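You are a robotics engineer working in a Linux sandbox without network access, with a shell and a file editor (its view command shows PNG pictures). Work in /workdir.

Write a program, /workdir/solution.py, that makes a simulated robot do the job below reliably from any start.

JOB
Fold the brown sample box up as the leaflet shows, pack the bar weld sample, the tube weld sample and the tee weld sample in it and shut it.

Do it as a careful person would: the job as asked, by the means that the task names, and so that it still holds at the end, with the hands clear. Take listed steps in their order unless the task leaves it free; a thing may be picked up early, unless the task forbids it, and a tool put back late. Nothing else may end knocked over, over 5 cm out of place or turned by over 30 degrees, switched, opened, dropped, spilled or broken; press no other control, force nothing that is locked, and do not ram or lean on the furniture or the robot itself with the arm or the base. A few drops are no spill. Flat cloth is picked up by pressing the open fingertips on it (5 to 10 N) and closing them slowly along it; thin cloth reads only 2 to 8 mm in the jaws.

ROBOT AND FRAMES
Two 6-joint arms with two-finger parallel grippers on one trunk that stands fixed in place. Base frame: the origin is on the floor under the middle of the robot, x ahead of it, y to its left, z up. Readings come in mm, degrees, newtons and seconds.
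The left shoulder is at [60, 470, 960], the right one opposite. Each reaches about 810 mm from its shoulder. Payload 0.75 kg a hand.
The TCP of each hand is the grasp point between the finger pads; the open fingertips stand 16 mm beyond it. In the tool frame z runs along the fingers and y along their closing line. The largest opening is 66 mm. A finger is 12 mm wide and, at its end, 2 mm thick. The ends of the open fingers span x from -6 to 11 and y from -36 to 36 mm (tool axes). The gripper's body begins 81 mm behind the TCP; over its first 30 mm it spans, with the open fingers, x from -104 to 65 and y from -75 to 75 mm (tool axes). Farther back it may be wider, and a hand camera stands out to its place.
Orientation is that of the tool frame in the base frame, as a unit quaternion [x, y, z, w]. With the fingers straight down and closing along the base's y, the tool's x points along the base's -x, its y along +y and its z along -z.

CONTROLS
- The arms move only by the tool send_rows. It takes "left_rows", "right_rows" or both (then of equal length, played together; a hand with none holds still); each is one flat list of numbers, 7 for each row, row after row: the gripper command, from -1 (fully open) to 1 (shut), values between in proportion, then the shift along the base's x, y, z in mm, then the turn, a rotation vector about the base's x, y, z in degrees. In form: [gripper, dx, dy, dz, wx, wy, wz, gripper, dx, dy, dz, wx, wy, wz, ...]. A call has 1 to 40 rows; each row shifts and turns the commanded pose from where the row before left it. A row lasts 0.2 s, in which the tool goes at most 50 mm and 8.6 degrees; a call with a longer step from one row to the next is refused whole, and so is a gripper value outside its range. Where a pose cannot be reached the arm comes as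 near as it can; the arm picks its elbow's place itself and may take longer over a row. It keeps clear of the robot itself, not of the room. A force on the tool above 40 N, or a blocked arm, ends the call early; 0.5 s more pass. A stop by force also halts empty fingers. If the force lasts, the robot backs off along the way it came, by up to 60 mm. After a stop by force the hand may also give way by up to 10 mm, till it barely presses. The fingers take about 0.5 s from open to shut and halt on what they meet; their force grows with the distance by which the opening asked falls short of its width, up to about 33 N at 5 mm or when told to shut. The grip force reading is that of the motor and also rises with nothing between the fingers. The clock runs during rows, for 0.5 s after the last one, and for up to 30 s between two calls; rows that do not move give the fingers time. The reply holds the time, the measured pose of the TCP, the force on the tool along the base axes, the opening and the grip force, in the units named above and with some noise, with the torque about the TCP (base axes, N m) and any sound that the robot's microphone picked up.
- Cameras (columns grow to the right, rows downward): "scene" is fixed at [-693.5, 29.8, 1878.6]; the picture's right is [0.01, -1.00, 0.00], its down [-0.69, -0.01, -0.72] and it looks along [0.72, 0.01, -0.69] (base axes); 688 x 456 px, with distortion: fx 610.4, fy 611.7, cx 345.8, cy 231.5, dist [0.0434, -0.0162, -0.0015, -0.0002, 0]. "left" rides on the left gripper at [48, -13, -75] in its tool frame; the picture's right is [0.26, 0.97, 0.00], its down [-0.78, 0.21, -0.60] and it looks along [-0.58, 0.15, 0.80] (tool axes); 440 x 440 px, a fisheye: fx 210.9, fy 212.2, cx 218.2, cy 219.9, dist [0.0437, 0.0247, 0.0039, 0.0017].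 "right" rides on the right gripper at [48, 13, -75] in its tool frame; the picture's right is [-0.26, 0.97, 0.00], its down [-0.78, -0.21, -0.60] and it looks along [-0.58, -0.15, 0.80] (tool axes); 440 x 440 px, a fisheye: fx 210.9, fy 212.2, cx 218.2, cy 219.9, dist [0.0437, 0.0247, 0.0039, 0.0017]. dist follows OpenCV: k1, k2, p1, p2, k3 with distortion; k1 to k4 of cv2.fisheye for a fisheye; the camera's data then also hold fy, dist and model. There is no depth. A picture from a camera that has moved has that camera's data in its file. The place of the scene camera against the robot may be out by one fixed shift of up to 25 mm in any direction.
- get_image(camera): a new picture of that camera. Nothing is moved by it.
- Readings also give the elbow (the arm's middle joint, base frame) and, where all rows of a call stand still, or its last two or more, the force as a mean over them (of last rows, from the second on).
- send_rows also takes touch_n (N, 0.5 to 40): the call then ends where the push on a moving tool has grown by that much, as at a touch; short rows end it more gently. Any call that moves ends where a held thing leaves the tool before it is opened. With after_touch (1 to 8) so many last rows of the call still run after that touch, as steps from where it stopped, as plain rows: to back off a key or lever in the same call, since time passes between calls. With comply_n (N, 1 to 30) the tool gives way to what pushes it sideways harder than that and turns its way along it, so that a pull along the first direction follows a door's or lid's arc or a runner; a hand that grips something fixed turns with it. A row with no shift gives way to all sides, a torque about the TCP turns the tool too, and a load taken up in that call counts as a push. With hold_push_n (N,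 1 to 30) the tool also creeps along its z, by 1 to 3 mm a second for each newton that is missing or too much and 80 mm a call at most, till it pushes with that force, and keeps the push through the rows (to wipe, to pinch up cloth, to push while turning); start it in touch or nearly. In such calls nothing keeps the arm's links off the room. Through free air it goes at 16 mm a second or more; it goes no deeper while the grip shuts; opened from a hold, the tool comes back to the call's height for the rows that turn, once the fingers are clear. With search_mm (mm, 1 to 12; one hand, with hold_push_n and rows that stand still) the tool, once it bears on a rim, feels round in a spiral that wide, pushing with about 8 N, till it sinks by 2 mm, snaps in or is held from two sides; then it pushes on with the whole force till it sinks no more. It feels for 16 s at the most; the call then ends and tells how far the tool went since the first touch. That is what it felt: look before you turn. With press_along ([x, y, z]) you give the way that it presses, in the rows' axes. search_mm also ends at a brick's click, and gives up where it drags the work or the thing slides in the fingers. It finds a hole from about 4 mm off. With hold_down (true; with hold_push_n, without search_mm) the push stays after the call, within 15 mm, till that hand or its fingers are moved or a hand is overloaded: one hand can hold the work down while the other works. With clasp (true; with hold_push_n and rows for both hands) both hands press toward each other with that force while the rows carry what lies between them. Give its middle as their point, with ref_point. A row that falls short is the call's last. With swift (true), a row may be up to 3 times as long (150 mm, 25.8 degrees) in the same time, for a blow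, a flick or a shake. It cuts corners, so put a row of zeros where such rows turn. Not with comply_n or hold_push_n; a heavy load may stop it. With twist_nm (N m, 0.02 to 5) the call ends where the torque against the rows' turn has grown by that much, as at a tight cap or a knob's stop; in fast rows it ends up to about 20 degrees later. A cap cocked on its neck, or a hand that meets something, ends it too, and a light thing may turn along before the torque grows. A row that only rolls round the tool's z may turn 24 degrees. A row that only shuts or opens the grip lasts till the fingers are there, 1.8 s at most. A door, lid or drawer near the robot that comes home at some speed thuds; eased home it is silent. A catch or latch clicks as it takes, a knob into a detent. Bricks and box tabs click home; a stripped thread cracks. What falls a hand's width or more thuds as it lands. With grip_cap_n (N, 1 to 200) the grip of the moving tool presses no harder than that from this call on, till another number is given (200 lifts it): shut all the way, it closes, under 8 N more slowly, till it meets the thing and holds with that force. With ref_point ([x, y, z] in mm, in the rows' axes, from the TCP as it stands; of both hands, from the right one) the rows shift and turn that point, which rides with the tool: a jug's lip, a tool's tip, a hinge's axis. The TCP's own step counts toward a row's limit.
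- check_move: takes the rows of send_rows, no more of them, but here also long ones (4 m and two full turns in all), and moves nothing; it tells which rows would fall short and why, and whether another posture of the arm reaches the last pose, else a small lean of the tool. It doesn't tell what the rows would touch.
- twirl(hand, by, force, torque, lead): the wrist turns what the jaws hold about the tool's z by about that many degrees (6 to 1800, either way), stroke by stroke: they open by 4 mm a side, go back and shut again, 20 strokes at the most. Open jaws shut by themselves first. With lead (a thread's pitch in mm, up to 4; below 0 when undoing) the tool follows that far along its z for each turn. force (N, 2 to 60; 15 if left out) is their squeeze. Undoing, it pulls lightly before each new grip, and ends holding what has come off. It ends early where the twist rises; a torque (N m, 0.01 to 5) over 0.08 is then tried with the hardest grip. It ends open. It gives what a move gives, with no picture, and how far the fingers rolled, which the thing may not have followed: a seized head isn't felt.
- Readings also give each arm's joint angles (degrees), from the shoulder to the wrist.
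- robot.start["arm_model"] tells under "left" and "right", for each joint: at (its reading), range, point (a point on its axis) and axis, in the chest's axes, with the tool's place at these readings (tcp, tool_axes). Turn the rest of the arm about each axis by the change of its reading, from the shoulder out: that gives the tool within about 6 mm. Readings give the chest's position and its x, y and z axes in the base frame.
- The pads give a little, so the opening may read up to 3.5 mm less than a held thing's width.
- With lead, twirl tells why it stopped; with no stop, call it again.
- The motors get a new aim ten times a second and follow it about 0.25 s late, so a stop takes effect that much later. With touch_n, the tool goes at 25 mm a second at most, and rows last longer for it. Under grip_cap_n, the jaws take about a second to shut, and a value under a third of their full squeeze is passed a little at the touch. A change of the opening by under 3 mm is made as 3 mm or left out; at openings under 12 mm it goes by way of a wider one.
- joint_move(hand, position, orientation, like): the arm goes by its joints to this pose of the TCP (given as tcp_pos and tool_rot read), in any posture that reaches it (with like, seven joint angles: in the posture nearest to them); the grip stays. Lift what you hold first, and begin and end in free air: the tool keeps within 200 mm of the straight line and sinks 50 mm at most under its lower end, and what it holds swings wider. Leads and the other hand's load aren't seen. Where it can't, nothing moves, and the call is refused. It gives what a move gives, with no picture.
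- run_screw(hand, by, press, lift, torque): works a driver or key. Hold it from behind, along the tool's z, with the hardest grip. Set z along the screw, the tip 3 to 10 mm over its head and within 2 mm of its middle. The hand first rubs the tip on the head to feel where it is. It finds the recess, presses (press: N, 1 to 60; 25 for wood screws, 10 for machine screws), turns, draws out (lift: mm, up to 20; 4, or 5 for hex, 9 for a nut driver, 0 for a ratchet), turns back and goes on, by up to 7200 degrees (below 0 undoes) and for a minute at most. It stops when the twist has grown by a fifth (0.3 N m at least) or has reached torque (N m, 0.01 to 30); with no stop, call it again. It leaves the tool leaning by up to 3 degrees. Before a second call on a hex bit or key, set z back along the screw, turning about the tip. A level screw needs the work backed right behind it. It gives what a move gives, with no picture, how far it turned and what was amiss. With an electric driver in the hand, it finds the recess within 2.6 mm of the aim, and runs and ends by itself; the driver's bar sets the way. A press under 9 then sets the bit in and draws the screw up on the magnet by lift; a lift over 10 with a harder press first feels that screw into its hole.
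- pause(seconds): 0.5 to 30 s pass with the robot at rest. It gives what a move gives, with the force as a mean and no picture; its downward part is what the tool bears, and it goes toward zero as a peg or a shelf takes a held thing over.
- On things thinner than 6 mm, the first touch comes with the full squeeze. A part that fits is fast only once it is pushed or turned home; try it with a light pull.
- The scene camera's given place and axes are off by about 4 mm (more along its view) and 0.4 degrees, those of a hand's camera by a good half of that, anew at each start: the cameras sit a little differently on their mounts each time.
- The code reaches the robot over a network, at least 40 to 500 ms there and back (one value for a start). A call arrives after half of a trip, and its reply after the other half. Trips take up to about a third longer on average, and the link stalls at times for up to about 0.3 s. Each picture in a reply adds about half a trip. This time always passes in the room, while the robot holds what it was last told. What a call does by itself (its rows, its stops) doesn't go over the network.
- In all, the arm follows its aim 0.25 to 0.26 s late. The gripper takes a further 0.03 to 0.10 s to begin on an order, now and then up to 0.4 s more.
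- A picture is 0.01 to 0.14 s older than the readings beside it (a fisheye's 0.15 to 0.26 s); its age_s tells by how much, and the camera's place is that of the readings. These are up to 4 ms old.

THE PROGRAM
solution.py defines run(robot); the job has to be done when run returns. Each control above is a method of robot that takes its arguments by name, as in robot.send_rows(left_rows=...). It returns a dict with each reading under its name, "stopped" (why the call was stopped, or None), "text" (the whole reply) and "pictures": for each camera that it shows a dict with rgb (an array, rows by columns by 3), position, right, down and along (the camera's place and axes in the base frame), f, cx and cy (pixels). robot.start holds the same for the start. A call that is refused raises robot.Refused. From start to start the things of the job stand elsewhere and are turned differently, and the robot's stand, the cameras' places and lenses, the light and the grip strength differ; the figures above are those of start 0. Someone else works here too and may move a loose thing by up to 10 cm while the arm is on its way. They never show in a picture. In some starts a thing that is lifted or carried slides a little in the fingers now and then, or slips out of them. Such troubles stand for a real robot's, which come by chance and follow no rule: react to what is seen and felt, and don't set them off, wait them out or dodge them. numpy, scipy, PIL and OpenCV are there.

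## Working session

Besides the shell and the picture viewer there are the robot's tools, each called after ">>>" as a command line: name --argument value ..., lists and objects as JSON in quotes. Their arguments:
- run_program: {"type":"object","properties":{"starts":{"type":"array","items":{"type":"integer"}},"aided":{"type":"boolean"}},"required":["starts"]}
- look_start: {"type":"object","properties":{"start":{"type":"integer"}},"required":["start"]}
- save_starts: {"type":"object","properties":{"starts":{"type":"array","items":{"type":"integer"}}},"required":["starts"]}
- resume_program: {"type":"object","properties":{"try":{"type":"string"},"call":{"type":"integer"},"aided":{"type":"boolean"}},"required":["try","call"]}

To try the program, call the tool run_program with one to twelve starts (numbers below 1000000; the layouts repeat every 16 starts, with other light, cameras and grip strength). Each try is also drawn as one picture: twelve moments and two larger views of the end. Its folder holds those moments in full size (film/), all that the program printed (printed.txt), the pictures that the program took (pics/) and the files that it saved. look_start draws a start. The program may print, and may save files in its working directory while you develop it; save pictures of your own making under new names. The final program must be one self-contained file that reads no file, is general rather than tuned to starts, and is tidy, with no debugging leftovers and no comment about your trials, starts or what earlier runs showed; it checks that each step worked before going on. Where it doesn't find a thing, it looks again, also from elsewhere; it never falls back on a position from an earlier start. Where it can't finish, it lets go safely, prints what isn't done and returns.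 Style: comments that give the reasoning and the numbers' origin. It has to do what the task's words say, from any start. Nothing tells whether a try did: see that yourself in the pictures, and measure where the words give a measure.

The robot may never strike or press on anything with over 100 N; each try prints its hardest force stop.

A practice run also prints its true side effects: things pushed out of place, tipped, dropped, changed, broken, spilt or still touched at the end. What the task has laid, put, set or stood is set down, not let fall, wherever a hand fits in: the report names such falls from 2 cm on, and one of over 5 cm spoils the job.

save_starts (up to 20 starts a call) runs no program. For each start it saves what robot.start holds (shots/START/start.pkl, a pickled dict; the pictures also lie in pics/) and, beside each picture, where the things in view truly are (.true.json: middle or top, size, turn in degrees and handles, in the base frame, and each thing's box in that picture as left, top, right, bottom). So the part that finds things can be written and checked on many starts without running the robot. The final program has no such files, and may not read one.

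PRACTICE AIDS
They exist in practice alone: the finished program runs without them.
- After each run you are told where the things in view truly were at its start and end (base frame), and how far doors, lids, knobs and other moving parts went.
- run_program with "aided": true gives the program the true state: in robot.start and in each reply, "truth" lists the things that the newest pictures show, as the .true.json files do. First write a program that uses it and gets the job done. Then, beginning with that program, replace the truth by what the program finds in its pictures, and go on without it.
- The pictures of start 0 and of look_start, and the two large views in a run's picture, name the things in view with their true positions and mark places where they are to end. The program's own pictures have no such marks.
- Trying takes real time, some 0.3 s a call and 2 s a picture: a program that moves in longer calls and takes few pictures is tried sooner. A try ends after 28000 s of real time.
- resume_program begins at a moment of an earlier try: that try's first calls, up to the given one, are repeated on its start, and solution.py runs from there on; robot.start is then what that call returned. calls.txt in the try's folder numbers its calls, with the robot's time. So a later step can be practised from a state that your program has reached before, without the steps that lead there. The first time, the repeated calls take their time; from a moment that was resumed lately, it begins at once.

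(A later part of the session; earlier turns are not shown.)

```bash
cd /workdir && cat src/8_job*
```

```text
# ------------------------------------------------------------------ the job

DOWN = tool_axes(-Z, Y)
OTHER = dict(zip(SIDES, SIDES[::-1]))
HIGH = 1060          # fingertips at this height pass over the leaflet's stand
LOOK_DISTANCE = 320  # from here a hand's camera takes in the whole blank


def overhead(side, x, y, lean=0):
    """A pose high over the bench, given for the left hand and mirrored for the right."""
    tip = vec(x, y if side == "left" else -y, HIGH)
    out = unit((tip - SHOULDER[side]) * (1, 1, 0))
    return Pose(tip, turn(np.cross(out, Z), lean) @ DOWN)


# Between them these views, from both hands, cover the bench as far as the arms reach.
SURVEY = ((330, 80, 0), (440, 330, 25), (330, 400, 0))


class Job:
    """Runs the steps in their order, and does the looking and travelling for them."""

    def __init__(self, robot):
        self.link, self.tracker, self.bench = Link(robot), Tracker(), None
        self.arms = {side: Arm(self.link, side) for side in SIDES}
        self.mounts = {}
        for side, arm in self.arms.items():
            (tcp, tool), (eye, axes) = arm.reading(), camera_pose(robot.start["pictures"][side])
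            self.mounts[side] = (eye - tcp) @ tool - TIP, tool.T @ axes
        self.busy = "left"  # the hand that last worked at the box
        self.caution = 0    # mm of margin asked for on top, after a move has fallen short
        self.steps = [
            Fold(self, "left side"), Fold(self, "right side"),
            *(TurnEar(self, side, end) for end in ("back", "front") for side in SIDES),
            # The inner wall must not droop onto the ears while the front wall rises.
            Fold(self, "inner wall", goal=66, peak=142, width=46.5), RaiseFront(self), Latch(self),
            Fold(self, "left wing"), Fold(self, "right wing"), Fold(self, "flap", goal=78),
            BendBack(self), Pack(self), Shut(self)]

    # Moving

    def hand_room(self, arm, tips, tools):
        """Clearance of a hand, in each of some poses, from everything known."""
        balls, other = hand_balls(tips, tools, OPEN), self.arms[OTHER[arm.side]].aimed()
        apart = norm(balls[:, :, None] - hand_balls(other.tip, other.tool, other.gap)) - HAND_RADII
        room = (apart.min(2) - HAND_RADII).min(1) - HAND_GAP
        if self.bench:
            above = (balls[..., 2] - HAND_RADII).min(1) - self.tracker.height()
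            room = np.min([room, above, self.bench.room(balls, HAND_RADII),
                           cloud_room(balls, HAND_RADII, self.tracker.shape().cloud())], 0)
        return room

    def travel(self, arm, pose, rest=0, lowest=0):
        """Go to a pose by the joints: directly if that is clear, else over the top."""
        arm.regain_command()
        arm.bias, arm.push = np.zeros(6), NO_FORCE

        def raised(end, height):
            tip = np.maximum(end.tip, (-np.inf, -np.inf, self.tracker.height() + height))
            return nearest_joints(arm.side, tip, end.tool)

        def clearance(route):
            marks = [forward(arm.side, a + (b - a) * t) for a, b in zip([arm.aim] + route, route)
                     for t in steps(abs(b - a).max() / 6)]
            tips, tools = (np.array([mark[k] for mark in marks]) for k in (0, 1))
            sag = tips[:, 2].min() - self.tracker.height() - lowest
            return min(self.hand_room(arm, tips, tools).min(), 20 if sag >= 0 else sag)

        goal = raised(pose, 0)
        routes = [[goal]] + [[raised(arm.aimed(), height), raised(pose, height), goal]
                             for height in (90, 140, 220, HIGH - BENCH_HEIGHT)]
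        route = max(enumerate(routes), key=lambda item: clearance(item[1]) - 2 * item[0])[1]
        arm.gap, start = pose.gap, arm.aim
        try:
            arm.send(arm.sweep(route), rest, cap=FULL_GRIP)
        except Setback:
            arm.send(arm.sweep([(arm.aim + start) / 2]))  # back the way it came, out of the tight spot
            raise

    def park(self, arm):
        pose = overhead(arm.side, 300, 520)
        if norm(arm.aimed().tip - pose.tip) > 10:
            self.travel(arm, pose)

    def make_room(self, *sides):
        self.busy = sides[0]
        if len(sides) == 1:
            self.park(self.arms[OTHER[sides[0]]])

    def withdraw(self):
        """Let go and back off from wherever the hands are, the one on top first."""
        for arm in sorted(self.arms.values(), key=lambda arm: -arm.aimed().tip[2]):
            pose = arm.aimed()
            if pose.tip[2] < self.tracker.height() + 200:
                arm.gap, arm.push = min(OPEN, arm.opening() + 18), NO_FORCE
                route = [nearest_joints(arm.side, backed(pose, 30).tip + up * Z, pose.tool) for up in (5, 80)]
                try:
                    arm.send([arm.order(arm.aim)], rest=2, cap=FULL_GRIP)
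                    arm.send(arm.sweep(route))
                except Setback as setback:
                    print(f"While backing off: {setback}.")

    # Looking

    def picture(self, arm):
        picture = self.link.robot.get_image(camera=arm.side)["pictures"][arm.side]
        return self.tracker.corrected(View(arm.side, picture, self.mounts[arm.side], arm.opening()))

    def adopt_offsets(self):
        for side, arm in self.arms.items():
            arm.offsets = self.tracker.mean[ERRORS[side]][:6].copy()

    def view_of(self, arm, unlike=()):
        """A picture that takes in most of the box from above, unlike those from some joint angles."""
        cloud = self.tracker.shape().cloud()
        focus = cloud.mean(0)
        out = unit((focus - SHOULDER[arm.side]) * (1, 1, 0))
        tilt, bearing, spin, ahead = np.array([
            (*slant, spin, ahead) for spin in range(0, 360, 30) for ahead in (0, 60)
            for slant in ((0, 0), (15, 0), (30, 0), (25, 70), (25, -70), (45, 0), (45, 35), (45, -35))], float).T
        tools = turn(Z, bearing) @ turn(np.cross(out, Z), tilt) @ DOWN @ turn(Z, spin)
        tips = focus - tools @ (LOOK_DISTANCE * Z + self.mounts[arm.side][0]) + tools[..., 0] * ahead[:, None]
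        q = inverse(arm.side, tips, tools)
        merit = 600 * in_sight(cloud, tips, tools, self.mounts[arm.side], OPEN).mean(1)
        if len(unlike):
            merit += norm((q[:, None] - np.array(unlike)) * (3, 3, 2, 1.5, 2, 0.7)).min(1) - tilt
        else:
            merit -= abs(q - arm.aim).max(1) / 2 + 4 * tilt
        merit += 50 * np.minimum(0, np.minimum(joint_margin(q) - 5, self.hand_room(arm, tips, tools) - 25))
        self.travel(arm, Pose(tips[merit.argmax()], tools[merit.argmax()]), rest=2)
        return self.picture(arm)

    def glance(self, arm, unlike, reaches):
        """Take a view and update the tracker from it; return it if that has worked."""
        try:
            view = self.view_of(arm, unlike)
        except Setback as setback:
            print(f"On the way to a viewpoint: {setback}.")
            return None
        if not any(self.tracker.observe(view, reach) for reach in reaches):
            return None
        self.adopt_offsets()
        self.bench.spot_samples(view)
        return view

    def look(self):
        """Find the box again and measure its creases; look from elsewhere till that works."""
        self.tracker.may_have_moved()
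        arm, tried = self.arms[self.busy], []
        for attempt in range(6):
            if attempt == 3:  # perhaps other creases have changed than were meant to
                self.tracker.outcomes = [{name: angle for name, angle in self.tracker.angles().items() if angle > 10}]
            view = self.glance(arm, tried, (55, 150))
            if view:
                return view
            tried.append(arm.aim)
            self.park(self.arms[OTHER[arm.side]])
        raise GiveUp("the box is not to be recognised")

    def confirm(self, arm):
        """From close by, put the box's place right; someone may even have moved it."""
        if not self.tracker.confirm(self.picture(arm)):
            raise Setback("the box is not where it was seen")
        self.adopt_offsets()

    def overviews(self):
        for arm in self.arms.values():
            self.make_room(arm.side)
            for spot in SURVEY:
                self.travel(arm, overhead(arm.side, *spot), rest=2)
                yield self.picture(arm)

    def survey(self):
        """Find the blank, calibrate both arms on it, and map the bench."""
        for arm in self.arms.values():
            arm.regain_command()
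            pose = arm.aimed()
            arm.send(arm.sweep([nearest_joints(arm.side, np.maximum(pose.tip, (-np.inf, -np.inf, HIGH)), pose.tool)]))
        for _ in range(3):
            views, self.tracker = list(self.overviews()), Tracker()
            if self.tracker.find_blank(views):
                break
        else:
            raise GiveUp("the flat box was not found")
        self.adopt_offsets()
        self.bench = Bench(self.tracker, views)
        for arm in self.arms[self.busy], self.arms[OTHER[self.busy]]:
            self.make_room(arm.side)
            taken = [view.joints for view in views if view.side == arm.side]
            for _ in range(4):
                views.append(self.glance(arm, taken, (30,)) or self.look())
                taken.append(arm.aim)
        self.bench = Bench(self.tracker, views)

    def search(self, found):
        """Look the bench over for samples until found() is true."""
        for view in self.overviews():
            self.bench.spot_samples(view)
            if found():
                break

    def samples_in_tray(self):
        """The x, in the box frame, of each sample that shows in the tray."""
        self.make_room(self.busy)
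        view, (x, y, yaw) = self.look(), self.tracker.place()
        grid = bench_grid(2, self.tracker.height() + CARD, 130, vec(x, y), vec(x, y))
        inside = (abs((grid - (x, y, 0)) @ turn(Z, yaw))[..., :2] < (FLOOR_X, FLOOR_Y)).all(-1)
        return [(blob.centre - (x, y)) @ (cos(yaw), sin(yaw)) for blob in grey_blobs(view, grid, inside)]

    # Running the steps

    def margins(self, need):
        return ease(need, self.bench, self.tracker.place()[None])[:, 0]

    def arrange(self, need, park=True):
        """Slide the box, if need be, to where an option can be done; return that option's hands."""
        for _ in range(6):
            margins = self.margins(need)
            if margins.max() >= self.caution:
                # Options are listed by preference; an equally safe earlier one wins.
                option = need[np.minimum(margins, self.caution + 15).argmax()]
                if park:
                    self.make_room(*(way.side for way in option))
                return [Hand(self, way) for way in option]
            grips, can_turn = box_grips(self.tracker.angles())
            planner = Planner(self.bench, grips, can_turn)
            later = [other for step in self.steps if not step.done() for other in step.needs()]
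            goal = planner.target([need] + later, self.caution + 3)
            if goal is None:
                self.caution -= 6
                if self.caution < -12:
                    break
                continue
            grip, path = planner.first_leg(goal)
            self.make_room(grip.side)
            (carry if can_turn else drag)(Hand(self, grip), path)
            self.look()
        raise Setback("the box could not be brought within reach")

    def finish_step(self, step):
        self.caution = 0
        while not step.done():
            if step.tries == step.patience:
                raise GiveUp(f"it did not work in {step.tries} tries")
            step.tries += 1
            try:
                step.act()
                self.look()
            except Setback as setback:
                print(f"To {step.title}: {setback}; looking again.")
                self.caution = max(self.caution, 0) + 12 * ("short" in str(setback))
                self.withdraw()
                self.look()

    def run(self):
        try:
            self.survey()
            while self.steps:
                self.finish_step(self.steps[0])
                self.steps.pop(0)
            print("The box is folded, packed and shut.")
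        except (Setback, GiveUp) as trouble:
            print(f"Stopped: {trouble}. Not done: {'; '.join(step.title for step in self.steps)}.")
            self.withdraw()
        for arm in self.arms.values():
            try:
                self.park(arm)
            except Setback as setback:
                print(f"The {arm.side} hand is not parked: {setback}.")


def run(robot):
    Job(robot).run()
```

```bash
cd /workdir && cat src/3_box* src/4_vision*
```

```text
# ----------------------------------------------------------------- the box

CARD = 3.0  # thickness; the hinges lie in its middle

# Panels of the flat blank, measured in pictures of it: name, parent, a point of
# the hinge, the way the panel extends from there, and its outline.  An angle is
# positive when the panel has been folded up and inward.
Panel = namedtuple("Panel", "name parent hinge outward outline")


def centred(name, parent, hinge_y, outward, right_half):
    half = np.array(right_half, float)
    return [Panel(name, parent, vec(0, hinge_y, CARD / 2), outward,
                  np.r_[half, half[::-1] * (-1, 1)])]


def paired(name, parent, hinge, outward, right_outline):
    outline = np.array(right_outline, float)
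    return [Panel(f"{side} {name}", parent.format(side), vec(*hinge, CARD / 2) * (sign, 1, 1),
                  outward * (sign, 1, 1), (outline * (sign, 1))[::sign])
            for side, sign in (("right", 1), ("left", -1))]


PANELS = (
    centred("floor", None, 0, Y, [(91.5, 81.5), (91.5, -81.5)])
    + paired("side", "floor", (91.5, 0), X, [(91.5, 78.3), (140, 78.3), (140, -78.3), (91.5, -78.3)])
    + paired("front ear", "{} side", (116, -78.3), -Y,
             [(94, -78.3), (138.5, -78.3), (137.7, -118), (129.5, -138.8), (94, -138.8)])
    + paired("back ear", "{} side", (116, 78.3), Y,
             [(94, 133.5), (129, 133.5), (137.7, 113), (138.5, 78.3), (94, 78.3)])
    + centred("front wall", "floor", -81.5, -Y, [(92, -81.5), (92, -129.6)])
    + centred("wall top", "front wall", -129.6, -Y, [(90, -129.6), (90, -136.5)])
    + centred("inner wall", "wall top", -136.5, -Y,
              [(87.5, -136.5), (87.5, -183), (69, -183), (67, -186), (35, -186), (33, -183)])
    + centred("back wall", "floor", 81.5, Y, [(92, 129.7), (92, 81.5)])
    + centred("lid", "back wall", 129.7, Y, [(87, 282), (87, 129.7)])
    + paired("wing", "lid", (87, 219), X,
             [(87, 276.5), (127, 260.5), (127, 179), (113.5, 154), (98.7, 138.2), (87, 133.5)])
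    + centred("flap", "lid", 282, Y, [(72, 322.5), (82, 284)]))
PANEL = {panel.name: panel for panel in PANELS}
INDEX = {panel.name: index for index, panel in enumerate(PANELS)}
HINGES = [panel.name for panel in PANELS[1:]]
WIDTH = {panel.name: ((panel.outline - panel.hinge[:2]) @ panel.outward[:2]).max() for panel in PANELS}
CHART_ORIGIN = vec(-160, -200)


def lineage(name):
    return lineage(PANEL[name].parent) + [name] if name else []


def chart_blank():
    """Which panel lies at each square mm of the flat blank; -1 for none."""
    chart = np.zeros((540, 320), np.uint8)
    for index, panel in enumerate(PANELS):
        cv2.fillPoly(chart, [np.round(panel.outline - CHART_ORIGIN).astype(np.int32)], index + 1)
    return chart.astype(int) - 1


def mark_edges(spacing, inset):
    """Points along the panels' outlines, with their outward normals and panels."""
    points, normals, owners = [], [], []
    for index, panel in enumerate(PANELS):
        for a, b in zip(panel.outline, np.roll(panel.outline, -1, 0)):
            length, along = norm(b - a), unit(b - a)
            if length > 12:
                for s in np.linspace(inset, length - inset, int(length / spacing) + 2):
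                    points.append((*(a + along * s), CARD / 2))
                    normals.append((-along[1], along[0], 0))
                    owners.append(index)
    return np.array(points), np.array(normals), np.array(owners)


def mark_faces():
    """Points about 40 mm apart that stand for the whole card in collision checks."""
    points, _, owners = mark_edges(40, 0)
    inner = np.array([(x, y, CARD / 2) for x in (-45, 0, 45) for y in (-40, 0, 40, 170, 210, 250)])
    points = np.r_[points, inner]
    owners = np.r_[owners, np.where(inner[:, 1] < 100, INDEX["floor"], INDEX["lid"])]
    kept = np.unique(np.round(points[:, :2] / 22), axis=0, return_index=True)[1]
    return points[kept], owners[kept]


CHART = chart_blank()
EDGE_POINTS, EDGE_NORMALS, EDGE_OWNERS = mark_edges(9, 3)
FACE_POINTS, FACE_OWNERS = mark_faces()
MOVED_BY = np.array([[hinge in lineage(panel.name) for hinge in HINGES] for panel in PANELS])

# Points where the card's outline shows from some eye.  along follows the edge,
# away leaves the card at right angles to the line of sight, and on_bench tells
# the edges that have no other panel behind them.
Outline = namedtuple("Outline", "points along away owners on_bench")


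class Shape:
    """The blank with its creases at given angles, standing at a given place."""

    def __init__(self, angles, origin=np.zeros(3), yaw=0):
        self.axes, self.shifts = [turn(Z, yaw)], [origin]
        for panel in PANELS[1:]:
            axes, shift = self.axes[INDEX[panel.parent]], self.shifts[INDEX[panel.parent]]
            fold = turn((panel.outward[1], -panel.outward[0], 0), angles[panel.name])
            self.axes.append(axes @ fold)
            self.shifts.append(shift + axes @ (panel.hinge - fold @ panel.hinge))
        self.axes, self.shifts = np.array(self.axes), np.array(self.shifts)

    def directions(self, flat, owners):
        return np.einsum("...ij,...j", self.axes[owners], flat)

    def points(self, flat, owners):
        return self.directions(flat, owners) + self.shifts[owners]

    def cloud(self):
        return self.points(FACE_POINTS, FACE_OWNERS)

    def crossings(self, eye, points):
        """For each sight line and panel, how far along it they cross (1 at the point)."""
        start = np.einsum("kji,kj->ki", self.axes, eye - self.shifts)
        way = np.einsum("kji,nj->nki", self.axes, points - eye)
        depth = (CARD / 2 - start[:, 2]) / np.where(abs(way[..., 2]) < 1e-6, 1e-6, way[..., 2])
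        spot = start[:, :2] + depth[..., None] * way[..., :2] - CHART_ORIGIN + 0.5
        spot = np.clip(spot, 0, (319, 539)).astype(int)
        crossed = (CHART[spot[..., 1], spot[..., 0]] == np.arange(len(PANELS))) & (depth > 0)
        return np.where(crossed, depth, np.inf)

    def outline(self, eye):
        owners = EDGE_OWNERS
        middle, outward = self.points(EDGE_POINTS, owners), self.directions(EDGE_NORMALS, owners)
        face = self.axes[owners, :, 2]
        # The cut edge has two rims; the outline is the one where exactly one of
        # the adjoining surfaces faces the eye.
        sight = middle - eye
        rim = -np.sign((sight * face).sum(1) * (sight * outward).sum(1))[:, None] * face
        points, along = middle + rim * CARD / 2, np.cross(outward, face)
        away = unit(np.cross(along, sight))
        away *= np.sign((away * (outward + rim)).sum(1))[:, None]
        # Look 0.012 rad (2.5 pixels) past the edge for other card.
        depth = self.crossings(eye, points + away * 0.012 * norm(sight)[:, None]).min(1)
        seen = (depth > 1 + 8 / norm(sight)) & (norm(np.cross(along, unit(sight))) > 0.3)
        return Outline(points[seen], along[seen], away[seen], owners[seen], np.isinf(depth[seen]))


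# ------------------------------------------------------------------ seeing

HUE_STEP = 0.37  # in log(red / blue) the card lies this far above grey, and the bench below


def pick_up(image, spots):
    """Values of an image at a 2-D array of pixel positions; 0 outside it."""
    if not spots.size:
        return np.zeros(spots.shape[:-1], np.float32)
    return cv2.remap(image, np.ascontiguousarray(spots, np.float32), None, cv2.INTER_LINEAR)


def twist(axis, through):
    """Spin and velocity of space per degree of a turn about an axis."""
    spin = np.radians(axis)
    return np.r_[spin, np.cross(through, spin)]


def camera_pose(picture):
    return vec(*picture["position"]), np.column_stack([picture[k] for k in ("right", "down", "along")])


def in_sight(points, tip, tool, mount, gap):
    """True where a hand's camera sees points past or between its own fingers."""
    eye, axes = mount
    sight = unit((points - tip[..., None, :]) @ tool - eye)
    past = sight @ unit(vec(-eye[2], 0, eye[0])) > 0.08
    # A line of sight has left the fingers at their tips, or 30 mm behind their middle.
    length = 1 / np.maximum(np.maximum(-sight[..., 0] / (eye[0] + 30), -sight[..., 2] / eye[2]), 1e-6)
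    between = abs(eye[1] + sight[..., 1] * length) < gap / 2 - 3
    return (past | between) & (sight @ axes[:, 2] > cos(55)) & (sight[..., 2] > cos(68))


class View:
    """A hand camera's picture, sorted by hue, and the pose it was taken from."""

    def __init__(self, side, picture, mount, gap=OPEN):
        self.side, self.mount, self.gap, self.dist = side, mount, gap, picture["dist"]
        self.focal, self.centre = vec(picture["f"], picture["fy"]), vec(picture["cx"], picture["cy"])
        eye, axes = camera_pose(picture)
        tool = axes @ mount[1].T
        self.joints = inverse(side, eye - tool @ mount[0], tool)
        self.correct(np.zeros(12))

        image = cv2.GaussianBlur(picture["rgb"].astype(np.float32), (0, 0), 0.7)
        self.grey, self.warmth = image.mean(2), image[..., 0] - image[..., 2]
        hue = np.log((image[..., 0] + 8) / (image[..., 2] + 8))
        for _ in range(3):  # take out the camera's colour cast
            off = (hue - HUE_STEP * np.sign(hue))[self.grey > 50]
            hue -= np.median(np.append(off[abs(off) < 0.15], 0))
        # kind is 1 on card, -1 on the blue bench, and 0 on what is grey or too dark to tell.
        self.kind = np.sign(hue) * (abs(hue) > HUE_STEP / 2) * (self.grey > 28)
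        self.bench_grey = np.median(np.append(self.grey[self.kind < 0], 110))

    def correct(self, errors):
        """Apply the arm's six joint offsets and the six errors of the camera's mount."""
        self.tip, self.tool, axes, places = forward(self.side, self.joints + errors[:6])
        self.eye = self.tip + self.tool @ (self.mount[0] + errors[6:9])
        self.axes = self.tool @ turn_by(errors[9:]) @ self.mount[1]
        self.twists = np.array([twist(*joint) for joint in zip(axes, places)]
                               + [np.r_[0, 0, 0, axis] for axis in self.tool.T]
                               + [twist(axis, self.eye) for axis in self.tool.T])

    def project(self, points):
        ray = (points - self.eye.astype(points.dtype)) @ self.axes.astype(points.dtype)
        off_axis = norm(ray[..., :2]) + 1e-6
        angle = np.arctan2(off_axis, ray[..., 2])
        k1, k2, k3, k4 = map(float, self.dist)
        square = angle * angle
        scale = angle * (1 + square * (k1 + square * (k2 + square * (k3 + square * k4)))) / off_axis
        return ray[..., :2] * scale[..., None] * self.focal.astype(ray.dtype) + self.centre.astype(ray.dtype)

    def shows(self, points):
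        return in_sight(points, self.tip, self.tool, self.mount, self.gap)

    def across(self, outline):
        """Pixels of outline points, the outward normals there, and pixels per mm along them."""
        spots = self.project(outline.points)
        slope = np.stack([self.project(outline.points + step) - spots for step in np.eye(3)], -1)
        normal = unit(np.einsum("nij,nj->ni", slope, outline.along))[:, ::-1] * (1, -1)
        normal *= np.sign(np.einsum("ni,nij,nj->n", normal, slope, outline.away))[:, None]
        return spots, normal, np.einsum("ni,nij->nj", normal, slope)

    def find_edges(self, spots, normal, reach):
        """Pixels along each normal to the nearest step from card to bench, and if there is one."""
        ticks = np.arange(-reach - 3, reach + 3.1, 0.5)
        line = spots[:, None] + ticks[:, None] * normal[:, None]
        warmth, kind = pick_up(self.warmth, line), pick_up(self.kind, line)
        fall = warmth[:, 4:-8] - warmth[:, 8:-4]
        valid = (kind[:, 1:-11] > 0.5) & (kind[:, 11:-1] < -0.5)
        best = (fall * valid / (1 + abs(ticks[6:-6]) / reach / 4)).argmax(1)
        rows, inner = np.arange(len(best)), best.clip(1, fall.shape[1] - 2)
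        a, b, c = (fall[rows, inner + k] for k in (-1, 0, 1))
        between = np.clip((c - a) / np.maximum(2 * (2 * b - a - c), 1e-6), -1, 1)
        return ticks[inner + 6] + 0.5 * between, valid[rows, best] & (b > 8)

    def judge(self, shape):
        """Counts of outline points borne out and belied, and a score for inner edges."""
        outline = shape.outline(self.eye)
        step = outline.away * 0.012 * norm(outline.points - self.eye)[:, None]
        spots = self.project(np.stack([outline.points - step, outline.points + step]))
        (inside, outside), grey = pick_up(self.kind, spots), pick_up(self.grey, spots) + 10
        known = (abs(inside) > 0.5) & (abs(outside) > 0.5)
        fits = (inside > 0.5) & (np.where(outline.on_bench, -outside, outside) > 0.5)
        # Card in front of card shows only by its shading; 15 % counts as a clear step.
        shading = np.minimum(abs(np.log(grey[0] / grey[1])) / 0.15, 1) - 0.35
        return ((fits & outline.on_bench).sum(), (known & ~fits).sum(),
                0.7 * shading[fits & ~outline.on_bench].sum())

    def score(self, shape):
        hits, misses, shading = self.judge(shape)
        return hits - misses + shading


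# The tracker's state: per arm six joint offsets and six mount errors, then the
# box's x, y, z (the bench top) and yaw, then the crease angles.
ERRORS = {"left": slice(0, 12), "right": slice(12, 24)}
ORIGIN, YAW, ANGLES = slice(24, 27), 27, slice(28, None)
PLACE = [24, 25, YAW]
SLOT = {name: 28 + index for index, name in enumerate(HINGES)}
BENCH_HEIGHT = 740  # a work bench's; only the first guess

# Spreads to begin with, from the stated 2 to 6 degrees at the hand and 2 mm at the mount.
ARM_SPREAD = vec(1.2, 1, 1, 2, 2, 2, 2, 2, 2, 0.3, 0.3, 0.3)
# What differs from picture to picture: the camera's pose, and a bias of all edges in pixels.
JITTER = vec(0.4, 0.4, 0.4, 0.1, 0.1, 0.1, 0.3)


def shape_of(state):
    return Shape(dict(zip(HINGES, state[ANGLES])), state[ORIGIN], state[YAW])


class Tracker:
    """A Kalman filter for the box and the arms' errors, fed with the card's outline."""

    def __init__(self):
        self.mean = np.zeros(28 + len(HINGES))
        self.mean[ORIGIN][2] = BENCH_HEIGHT
        self.cov = np.diag(np.r_[ARM_SPREAD, ARM_SPREAD, 50, 50, 6, 15, [0.3] * len(HINGES)] ** 2)
        self.outcomes = [{}]  # ways the last action may have left the creases

    def shape(self):
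        return shape_of(self.mean)

    def angles(self):
        return dict(zip(HINGES, self.mean[ANGLES]))

    def place(self):
        return self.mean[PLACE]

    def height(self):
        return self.mean[ORIGIN][2]

    def corrected(self, view):
        view.correct(self.mean[ERRORS[view.side]])
        return view

    def may_have_moved(self, by=30):
        self.cov[PLACE, PLACE] += (vec(1, 1, 0.3) * by) ** 2

    def expect(self, *outcomes, nudged=()):
        """Note that the box was handled; the first outcome is the intended one."""
        self.may_have_moved()
        self.outcomes = list(outcomes) or self.outcomes
        for name, slot in SLOT.items():
            self.mean[slot] = self.outcomes[0].get(name, self.mean[slot])
            if name in nudged or abs(self.mean[slot]) > 3:
                self.cov[slot, slot] += (3 if name in nudged else 0.8) ** 2

    def slide(self, view, state, reach):
        """Shift and turn the box on a grid till its outline lies between card and bench."""
        outline = shape_of(state).outline(view.eye)
        points, away = outline.points[outline.on_bench][::2], outline.away[outline.on_bench][::2]
        pitch = max(6, reach / 10)
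        pairs = np.r_[points - away * pitch, points + away * pitch]
        weights = np.repeat([1, -1], len(points))
        kind = cv2.GaussianBlur(view.kind, (0, 0), pitch / 3)
        # Turning about the middle of the view keeps turn and shift apart.
        pivot = view.eye + view.tool[:, 2] * (state[ORIGIN][2] - view.eye[2]) / view.tool[2, 2]
        ticks = pitch * np.arange(-round(reach / pitch), round(reach / pitch) + 1)
        shifts = np.array([(x, y, 0) for x in ticks for y in ticks], np.float32)
        trials = []
        for angle in ticks[abs(ticks) <= reach / 2] / 2:
            turned = ((pairs - pivot) @ turn(Z, angle).T + pivot).astype(np.float32)
            score = pick_up(kind, view.project(turned + shifts[:, None])) @ weights
            score -= (norm(shifts) + 4 * abs(angle)) * 2 / reach
            trials.append((score.max(), angle, score.argmax()))
        _, angle, best = max(trials)
        state = state.copy()
        state[ORIGIN] = turn(Z, angle) @ (state[ORIGIN] - pivot) + pivot + shifts[best]
        state[YAW] += angle
        return state

    def swing(self, view, state, name):
        """Try one crease at all angles, in steps of 3 mm at its far edge, and keep the best."""
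        lever = {"back wall": 240, "lid": 190, "front wall": 90}.get(name, 55)
        angles = np.arange(0, 125, np.degrees(3 / lever))
        angles = angles[abs(angles - state[SLOT[name]]) < 9000 / lever]
        trial, scores = state.copy(), []
        for angle in angles:
            trial[SLOT[name]] = angle
            scores.append(view.score(shape_of(trial)) - abs(angle - state[SLOT[name]]) / 15)
        return angles[np.argmax(scores)]

    def refine(self, view, guess, mean, cov, reaches):
        """Robust Gauss-Newton fit to the edges found within each reach, in pixels."""
        n, errors = len(mean), ERRORS[view.side]
        certainty = np.diag(np.r_[np.zeros(n), JITTER ** -2])
        certainty[:n, :n] = np.linalg.inv(cov)
        prior, state = np.r_[mean, np.zeros(7)], np.r_[guess, np.zeros(7)]
        for reach in reaches:
            view.correct(state[errors] + np.r_[np.zeros(6), state[n:n + 6]])
            shape = shape_of(state[:n])
            outline = shape.outline(view.eye)
            spots, normal, gain = view.across(outline)
            offset, found = view.find_edges(spots, normal, reach)
            offset, found = offset - state[-1], found & outline.on_bench
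            # Every unknown moves the edge points by a twist, so one product gives the slopes.
            lever = np.c_[np.cross(outline.points, gain), gain]
            hinges = np.array([twist(axes @ np.cross(panel.outward, Z), axes @ panel.hinge + shift)
                               for panel, axes, shift in zip(PANELS, shape.axes, shape.shifts)][1:])
            slopes = np.zeros((len(offset), n + 7))
            slopes[:, errors] = -lever @ view.twists.T
            slopes[:, ORIGIN], slopes[:, YAW] = gain, lever @ twist(Z, state[ORIGIN])
            slopes[:, 28:n] = lever @ hinges.T * MOVED_BY[outline.owners]
            slopes[:, n:-1], slopes[:, -1] = slopes[:, errors][:, 6:], 1
            step = np.zeros(n + 7)
            for scale in (reach / 2, reach / 3, reach / 4, reach / 4):
                weighted = slopes.T * found / (1 + ((offset - slopes @ step) / scale) ** 2)
                total = certainty + weighted @ slopes
                step = np.linalg.solve(total, certainty @ (prior - state) + weighted @ offset)
            state += step
        return state[:n], np.linalg.inv(total)[:n, :n]

    def fit(self, view, outcome, reach):
        """State and spread that explain a view, starting from one outcome."""
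        mean, cov = self.mean.copy(), self.cov.copy()
        slots = [SLOT[name] for name in outcome]
        mean[slots] = list(outcome.values())
        cov[slots], cov[:, slots] = 0, 0
        cov[slots, slots] = 15 ** 2
        state = self.slide(self.corrected(view), mean, reach)
        state = self.refine(view, state, mean, cov, (10, 7, 4))[0]
        state[slots] = mean[slots]
        for name in list(outcome) * min(2, len(outcome)):
            state[SLOT[name]] = mean[SLOT[name]] = self.swing(view, state, name)
        cov[slots, slots] = 4 ** 2
        state, spread = self.refine(view, state, mean, cov, (5, 3, 2.5))
        surprise = (state - mean) @ np.linalg.solve(cov, state - mean)
        return view.score(shape_of(state)), view.judge(shape_of(state)), surprise, state, spread

    def observe(self, view, reach=55):
        """Update from a view; False, and no change, if the model does not explain it."""
        fits = [self.fit(view, outcome, reach) for outcome in self.outcomes]
        _, (hits, misses, _), surprise, state, spread = max(fits, key=lambda fit: fit[0])
        good = hits >= 30 and misses <= 0.2 * hits and surprise < 80
        if good:
            self.mean, self.cov, self.outcomes = state, spread, [{}]
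        self.corrected(view)
        return good

    def confirm(self, view):
        """A small update from a close view; False if it plainly shows something else."""
        self.may_have_moved(2)
        state, spread = self.refine(view, self.mean, self.mean, self.cov, (8, 5, 3))
        hits, misses, _ = view.judge(shape_of(state))
        if hits >= 15 and misses <= 0.3 * hits:
            self.mean, self.cov = state, spread
        return misses <= 8 + 0.5 * hits

    def find_blank(self, views):
        """Match the flat outline to the views that show most card, and start from the best."""
        cell, half = 8, 45
        grid = bench_grid(cell, self.height(), margin=360)
        plans = [pick_up(view.kind, view.project(grid)) for view in views]
        flat = np.mgrid[-half:half + 1, -half:half + 1].transpose(1, 2, 0) * cell
        trials = []
        for index in np.argsort([-(plan > 0.5).sum() for plan in plans])[:3]:
            matches = []
            for yaw in range(-180, 180, 8):
                spot = np.clip(flat @ turn(Z, yaw)[:2, :2] - CHART_ORIGIN, 0, (319, 539)).astype(int)
                card = CHART[spot[..., 1], spot[..., 0]] >= 0
                template = 2.0 * card - ndimage.maximum_filter(card, 7)
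                match = cv2.matchTemplate(plans[index], template.astype(np.float32), cv2.TM_CCORR)
                i, j = np.unravel_index(match.argmax(), match.shape)
                matches.append((match[i, j], *grid[i + half, j + half, :2], yaw))
            # The blank is nearly alike at both ends, so the other way round is tried too.
            best = max(matches)
            for match in (best, max(m for m in matches if abs(wrap(m[3] - best[3])) > 90)):
                self.mean[PLACE] = match[1:]
                trials.append((self.fit(views[index], {}, 40)[0], index, match[1:]))
        _, index, self.mean[PLACE] = max(trials)
        return self.observe(views[index], 40) and views[index]
```

```bash
cd /workdir && cat src/2_arm* && cat pv.py && cat dv.py && cat o ed.py build.sh
```

```text
# -------------------------------------------------------------------- arms

OPEN = 66
PAD_GIVE = 1.5   # by which a moderate grip reads less than the thing's width
FULL_GRIP = 200  # as grip_cap_n, this lifts the cap

# Where the fingertips are to be, their opening, and the force they are to exert.
Pose = namedtuple("Pose", "tip tool gap push", defaults=(OPEN, NO_FORCE))

# The joints are springs with friction.  Fitted to commands and readings, in
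# degrees: the lag from friction, its growth and the sag per N m of the arm's
# own weight, and the give per N m of a push.
LAG = vec(0.28, 0, 0.15, 0.22, 0.05, 0.3)
LAG_PER_NM = vec(0, 0.09, 0.06, 0, 0.1, 0)
SAG_PER_NM = vec(0, 0.14, 0.17, 0, 0.06, 0)
GIVE_PER_NM = vec(0.72, 0.24, 0.26, 1.15, 1.04, 2.9)


def own_weight(tool, axes, places):
    """Torque in N m that the links (about 0.8 kg each) put on each joint."""
    shoulder, _, elbow, wrist = places[:4]
    links = ((2, shoulder + 0.68 * (elbow - shoulder), 0.8), (3, (elbow + wrist) / 2, 0.85),
             (6, wrist + tool @ vec(-10, 0, 100), 0.8))
    torque = np.zeros(6)
    for carriers, centre, mass in links:
        lever = np.cross(axes[:carriers], centre - places[:carriers])
        torque[:carriers] -= lever[:, 2] * 9.81e-3 * mass
    return torque


class Link:
    """The robot's calls, with the latest readings and a count of clicks heard."""

    def __init__(self, robot):
        self.robot, self.readings, self.clicks = robot, robot.start, 0

    def move(self, name, **arguments):
        try:
            self.readings = getattr(self.robot, name)(**arguments)
        except self.robot.Refused as refusal:
            raise Setback(f"{name} was refused: {refusal}") from None
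        for line in self.readings["text"].splitlines():
            if line.startswith("heard"):
                self.clicks += line.count("click")
        return self.readings

    def wait(self, seconds):
        self.move("pause", seconds=seconds)


class Arm:
    """One arm, moved in true coordinates.

    The force readings are mostly friction, so pushes are not felt for: each
    joint is told to go as far past its aim as the push will bend it back.
    """

    def __init__(self, link, side):
        self.link, self.side = link, side
        self.offsets = np.zeros(6)  # true less read joint angles; the tracker sets them
        self.lead = np.zeros(6)     # the way each joint last moved, -1 to 1
        self.bias = np.zeros(6)     # what trim() has added to the commands
        self.gap, self.push, self.cap = OPEN, NO_FORCE, FULL_GRIP
        self.lose_command()

    def reading(self):
        tool = Rotation.from_quat(self.link.readings[self.side + "_tool_rot"]).as_matrix()
        return vec(*self.link.readings[self.side + "_tcp_pos"]), tool

    def joints(self):
        tcp, tool = self.reading()
        return inverse(self.side, tcp + tool @ TIP, tool) + self.offsets

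    def opening(self):
        return self.link.readings[self.side + "_finger_gap"]

    def force(self):
        return norm(vec(*self.link.readings[self.side + "_wrist_force"]))

    def aimed(self):
        return Pose(*forward(self.side, self.aim)[:2], self.gap, self.push)

    def lose_command(self):
        """Rows add up from the commanded pose, which is now only roughly known."""
        self.command, self.aim, self.adrift = self.reading(), self.joints(), True
        self.push = NO_FORCE

    def regain_command(self):
        """A joint move, to be made in free air, sets the commanded pose outright."""
        if self.adrift:
            tcp, tool = self.reading()
            self.link.move("joint_move", hand=self.side, position=tcp.tolist(),
                           orientation=Rotation.from_matrix(tool).as_quat().tolist(),
                           like=list(self.link.readings[self.side + "_joint angles"]))
            self.command, self.aim, self.adrift = (tcp, tool), self.joints(), False

    def order(self, q, firm=False):
        """The opening and TCP pose to command so that the joints truly come to q."""
        tip, tool, axes, places = forward(self.side, q)
        weight = own_weight(tool, axes, places)
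        bend = np.cross(axes, tip - places) @ self.push / 1000 * GIVE_PER_NM
        # Friction opposes the last motion, or the push when that is meant to be firm.
        self.lead = np.clip(10 * bend if firm else self.lead + 10 * (q - self.aim), -1, 1)
        self.aim = q
        told = (q - self.offsets + self.bias + bend - SAG_PER_NM * weight
                + self.lead * (LAG + LAG_PER_NM * abs(weight)))
        tip, tool = forward(self.side, told)[:2]
        return self.gap, tip - tool @ TIP, tool

    def trace(self, poses, pace=25, least=1, firm=False):
        """Orders along straight lines: pace mm and 6 degrees a row, least rows a pose."""
        orders = []
        for pose in poses:
            start = self.aimed()
            swing = rotation_vector(pose.tool @ start.tool.T)
            gap = start.gap or self.opening()
            for t in steps(max(least, norm(pose.tip - start.tip) / pace, norm(swing) / 6)):
                q = inverse(self.side, start.tip + (pose.tip - start.tip) * t,
                            turn_by(swing * t) @ start.tool)
                if joint_margin(q) < -20 or abs(q - self.aim).max() > 60:
                    self.lose_command()
                    raise Setback(f"the {self.side} arm would fall short")
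                self.gap = pose.gap and gap + (pose.gap - gap) * t
                self.push = start.push + (pose.push - start.push) * t
                orders.append(self.order(q, firm))
        return orders

    def sweep(self, path):
        """Orders that run evenly by the joints through a list of joint angles."""
        orders = []
        for goal in path:
            start = self.aim
            marks = [forward(self.side, start + (goal - start) * t) for t in np.linspace(0, 1, 7)]
            rows = 6 * max(max(norm(b[0] - a[0]) / 45, norm(rotation_vector(b[1] @ a[1].T)) / 7.8)
                           for a, b in zip(marks, marks[1:]))
            orders += [self.order(start + (goal - start) * t) for t in steps(rows)]
        return orders

    def rows(self, orders):
        """Rows for as many orders as fit in a call, and the order behind each row."""
        (tcp, tool), rows, owners = self.command, [], []
        for index, (gap, next_tcp, next_tool) in enumerate(orders):
            shift, swing = next_tcp - tcp, rotation_vector(next_tool @ tool.T)
            count = len(steps(max(norm(shift) / 49, norm(swing) / 8.5)))
            if len(owners) + count > 40:
                break
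            rows += [1 - 2 * np.clip(gap / OPEN, 0, 1), *shift / count, *swing / count] * count
            owners += [index] * count
            tcp, tool = next_tcp, next_tool
        return [float(value) for value in rows], owners

    def send(self, orders, rest=0, cap=None):
        """Play orders, then stand still for rest rows; cap limits the squeeze."""
        orders = orders + orders[-1:] * rest
        options = {} if cap in (None, self.cap) else {"grip_cap_n": cap}
        self.cap = cap or self.cap
        restarts = 0
        while orders:
            rows, owners = self.rows(orders)
            reply = self.link.move("send_rows", **{self.side + "_rows": rows}, **options)
            options, stopped = {}, reply["stopped"]
            if stopped and "left the tool" in stopped and restarts < 3:
                # Card that rolls or slides between the jaws counts as lost; go on.
                row = re.search(r"row (\d+)", stopped)
                orders = orders[owners[min(int(row[1]), len(owners)) - 1] if row else owners[-1]:]
                self.command, self.adrift, restarts = self.reading(), True, restarts + 1
            elif stopped or "out of reach" in reply["text"]:
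                self.lose_command()
                raise Setback(stopped or f"the {self.side} arm fell short")
            else:
                self.command, orders = orders[owners[-1]][1:], orders[owners[-1] + 1:]

    def play(self, *poses, pace=25, least=1, firm=False, rest=0, cap=None):
        self.send(self.trace(poses, pace, least, firm), rest, cap)

    def trim(self, tolerance=1.5):
        """In free air, take out what the readings show to be left of the error."""
        for _ in range(2):
            joints = self.joints()
            if norm(forward(self.side, joints)[0] - self.aimed().tip) < tolerance:
                break
            # A joint that fell short is told to go further; one that overshot only has to turn back.
            error = self.aim - joints
            self.bias = self.bias + 0.8 * error * (error * self.lead > 0)
            self.lead = np.clip(self.lead + 8 * error, -1, 1)
            self.send([self.order(self.aim)], rest=1)

"""view harness pictures with the tracker's state before them: pv.py RUN idx..."""
from tv import *
def get(run):
    return pickle.load(open(glob.glob(f'/workdir/runs/{run}*/pics.pkl')[0],'rb'))
def item(mounts,pics,i):
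    n,cam,p,T,tr=pics[i]; t=Tracker(); t.__dict__.update(pickle.loads(tr)); v=View(cam,p,mounts[cam]); v.rgb=p['rgb']; return t.corrected(v),t,T
def tstate(t,T):
    s=t.mean.copy(); b=T['box']; s[PLACE]=*b['centre'][:2],b['yaw']
    for n in HINGES:
        if n in T and 'now' in T[n]: s[SLOT[n]]=T[n]['now']
    return s
if __name__=='__main__':
    m,pics=get(sys.argv[1]); tiles=[]
    for i in sys.argv[2:]:
        v,t,T=item(m,pics,int(i)); after=item(m,pics,int(i)+1)[1] if int(i)+1<len(pics) else t
        tiles.append(draw(after.corrected(v),after.shape()))
    save(tiles,min(3,len(tiles)))
"""Development harness: logs against the truth, saves states for resume. Not part of the final program."""
import os; os.environ['OMP_NUM_THREADS']=os.environ['OPENBLAS_NUM_THREADS']='1'
import pickle,glob,traceback,time,sys,numpy as np,cv2
cv2.setNumThreads(1)
import sol; from sol import *
OUT=open('out.txt','w'); TR=open('trace.txt','w')
def say(*a): print(*a,file=OUT,flush=True); print('#',*a,file=TR,flush=True)
NAME=lambda n:n.replace('brown sample box ','').replace('brown sample ','').replace('lid wing','wing').replace('lid flap','flap')
AB=lambda n:''.join(w[0] for w in n.split()) if ' ' in n else n
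f0=lambda v:','.join(f'{x:.0f}' for x in v); f1=lambda v:','.join(f'{x:.1f}' for x in v)
class Proxy:
    def __init__(s,r): s.r=r; s.start=r.start; s.Refused=r.Refused; s.n=0; s.T={}; s.shown={}; s.job=None; s.time=0; s.note(r.start); s.pics=[]; s.servo=[]
    def note(s,r):
        s.time=r.get('time',s.time)
        for t in r.get('truth') or []: s.T[NAME(t['name'])]=t
    def true(s): return {n:t['now'] for n,t in s.T.items() if 'now' in t}
    def place(s): b=s.T['box']; return vec(*b['centre'][:2],b['yaw'])
    def diff(s):
        if 'box' not in s.T: return ''
        v={AB(n):round(a) for n,a in s.true().items()}; b=s.T['box']; v['@']=f0(s.place())+(f"t{b['tilt']}" if b['tilt'] else '')
        v.update({n[:3]:f0([*t['centre'],t['yaw']]) for n,t in s.T.items() if 'weld' in n or n=='leaflet'})
        ch={k:a for k,a in v.items() if (a!=s.shown.get(k) if isinstance(a,str) else abs(a-s.shown.get(k,0))>1)}; s.shown.update(ch)
        return ' '.join(f'{k}={a}' for k,a in ch.items())
    def __getattr__(s,f):
        def call(**kw):
            r=getattr(s.r,f)(**kw); s.n+=1; s.note(r); fr=sys._getframe(1); names=[]
            while fr and len(names)<2:
                if fr.f_code.co_name not in ('move','send','play','wait','picture','w','call'): names.append(fr.f_code.co_name+(f':{fr.f_lineno}' if not names else ''))
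                fr=fr.f_back
            L=f'{s.n} '+names[0]
            if f=='send_rows':
                h='left' if 'left_rows' in kw else 'right'; a=s.job.arms[h]; s.job.link.readings=r; B=turn(Z,s.job.tracker.place()[2])
                L+=f" {h[0]} e{f0((forward(h,a.joints())[0]-a.aimed().tip)@B)} F{f0(vec(*r[h+'_wrist_force'])@B)} g{r[h+'_finger_gap']}"
                s.servo.append((h,a.aim.copy(),inverse(h,a.told[0]+a.told[1]@TIP,a.told[1])+a.offsets,a.joints(),a.push.copy(),a.lead.copy(),a.bias.copy(),names[0],vec(*r[h+'_wrist_force'])))
            if f=='get_image': s.pics.append((s.n,kw['camera'],r['pictures'][kw['camera']],dict(s.T),pickle.dumps(s.job.tracker.__dict__))); L+=f' pic{len(s.pics)-1}'
            ex=[l[:170] for l in r['text'].split('\n') if l.startswith('heard') or 'out of reach' in l]+([r['stopped'][:80]] if r['stopped'] else [])
            print(L,*ex,s.diff(),file=TR,flush=True)
            if ex and not(r['stopped'] and 'left the tool' in r['stopped']): print(' ',s.n,*ex,file=OUT,flush=True)
            return r
        return call
def wrapm(cls,name,before=None,after=None):
    f=getattr(cls,name)
    def w(self,*a,**k):
        if before: before(self,*a)
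        r=f(self,*a,**k)
        if after: after(self,r,*a)
        return r
    setattr(cls,name,w)
KEEP=('tries','bends','graspable','packed','start')
def run(robot):
    P=Proxy(robot); S={}; resumed=robot.start['time']>0.5
    if resumed:
        d=open('/workdir/cfg.txt').read().split(); old={}
        for f in [f for k in d for f in glob.glob(f'/workdir/runs/{k}*/states.pkl')]: old.update({(f,n):v for n,v in pickle.load(open(f,'rb')).items()})
        key=min(old,key=lambda k:abs(old[k]['time']-robot.start['time'])+norm(vec(*old[k]['readings']['left_tcp_pos'])-robot.start['left_tcp_pos'])); st=old[key]; P.start=st['start']; P.n=key[1]; P.T={**st['T'],**P.T}; say('resume',key,st['time'],robot.start['time'])
    job=P.job=Job(P); total=len(job.steps); start=P.start
    def dump():
        pickle.dump(S,open('states.pkl','wb')); pickle.dump(P.servo,open('servo.pkl','wb')); pickle.dump((job.mounts,P.pics),open('pics.pkl','wb'))
    def errs():
        if 'box' not in P.T: return f'@{f0(job.tracker.place())} '+' '.join(f'{AB(n)}={a:.0f}' for n,a in job.tracker.angles().items() if abs(a)>5)
        e=job.tracker.place()-P.place(); e[2]=wrap(e[2]); e[:2]=e[:2]@turn(Z,P.place()[2])[:2,:2]; A=job.tracker.angles(); st=job.steps[0] if job.steps else None
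        mine=[getattr(st,'name','')]+{Latch:['front wall','wall top','inner wall'],BendBack:['back wall'],Shut:['back wall','lid']}.get(type(st),[])
        return f'@{f0(P.place())} e{f0(e)} '+' '.join(f'{AB(n)}={a:.0f}({A[n]-a:+.0f})' for n,a in P.true().items() if n in mine or abs(A[n]-a)>7)
    def save(step):
        if hasattr(sol,'STOP') and sol.STOP(step): raise KeyboardInterrupt
        S[P.n]=dict(time=P.time,T=dict(P.T),start={**start,'pictures':{k:{**v,'rgb':0} for k,v in start['pictures'].items()}},readings={k:v for k,v in job.link.readings.items() if k!='pictures'},tracker=pickle.dumps(job.tracker.__dict__),
            bench=(job.bench.inside.astype('f2'),job.bench.standing.astype('f2'),[tuple(x) for x in job.bench.samples]),arms=pickle.dumps({h:{k:v for k,v in a.__dict__.items() if k!='link'} for h,a in job.arms.items()}),busy=job.busy,left=len(job.steps),
            step={k:(v-1 if k=='tries' else pickle.loads(pickle.dumps(v))) for k,v in step.__dict__.items() if k in KEEP}); dump()
        say(f"[{P.n}] {P.time:.0f}s {AB(getattr(step,'name',type(step).__name__))}#{step.tries}")
    for cls in (Fold,RaiseFront,TurnEar,Latch,BendBack,Pack,Shut): wrapm(cls,'act',before=save)
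    wrapm(Arm,'order',after=lambda s,r,*a:setattr(s,'told',r[1:]))
    wrapm(Job,'look',after=lambda s,r,*a:say('  look',P.n,errs()))
    wrapm(Job,'confirm',after=lambda s,r,*a:print('#  confirm',errs(),file=TR,flush=True))
    wrapm(Tracker,'observe',after=lambda s,r,v,*a:r or say('  unexplained',P.n,a))
    wrapm(Planner,'first_leg',after=lambda s,r,*a:say(f'  move {r[0].side[0]} {f0(job.tracker.place())} > {f0(r[1][-1])}'))
    wrapm(Job,'arrange',after=lambda s,r,need,*a:print('#  hands',[(h.arm.side[0],f0(h.way.origin),int(h.way.flip[0])) for h in r],f'{s.margins(need).max():.0f}',file=TR,flush=True))
    def surveyed(s,r):
        say('survey',P.n,errs(),f'h{s.tracker.height():.1f}',f1(s.arms['left'].offsets),f1(s.arms['right'].offsets),[f0([*k.centre,k.heading,k.length,k.width]) for k in s.bench.samples],[n[:3]+f0([*t['centre'][:2],t['yaw']]) for n,t in P.T.items() if 'weld' in n])
    wrapm(Job,'survey',after=surveyed); sol.print=lambda t:(say('!',P.n,t),print(t))
    if resumed:
        job.tracker.__dict__.update(pickle.loads(st['tracker'])); b=job.bench=Bench.__new__(Bench); b.tracker=job.tracker; b.inside,b.standing=(x.astype('f4') for x in st['bench'][:2]); b.set_samples([Sample(*x) for x in st['bench'][2]])
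        for h,d in pickle.loads(st['arms']).items(): job.arms[h].__dict__.update(d)
        job.link.readings=st['readings']; job.busy=st['busy']; job.steps=job.steps[-st['left']:]; job.steps[0].__dict__.update(st['step']); job.survey=lambda:None
    if os.path.exists('/workdir/tweak.py'): exec(open('/workdir/tweak.py').read(),{**vars(sol),'sol':sol,'job':job,'P':P,'say':say})
    try: job.run()
    except KeyboardInterrupt: say('stop')
    except Exception: say(traceback.format_exc()[-900:])
    finally: dump(); say('end',P.n,f'{P.time:.0f}s cpu{time.process_time():.0f}',' '.join(f'{AB(n)}={a:.0f}' for n,a in P.true().items()))
#!/bin/bash
for d in /workdir/runs/$1*/; do echo "== $(basename $d)"; cat $d/${2:-out}.txt; done
def sub(f,a,b):
    s=open(f).read(); assert s.count(a)==1,(f,a[:60],s.count(a)); open(f,'w').write(s.replace(a,b))
def between(f,a,b,new):
    s=open(f).read(); i=s.index(a); j=s.index(b,i); open(f,'w').write(s[:i]+new+s[j:])
A,V,B,P,S,J=('/workdir/src/'+n+'.py' for n in '2_arm 4_vision 5_bench 6_planner 7_steps 8_job'.split())
#!/bin/bash
cd /workdir; cat src/[1-8]_*.py > sol.py; python3 -c "import sol" && wc -l sol.py
```

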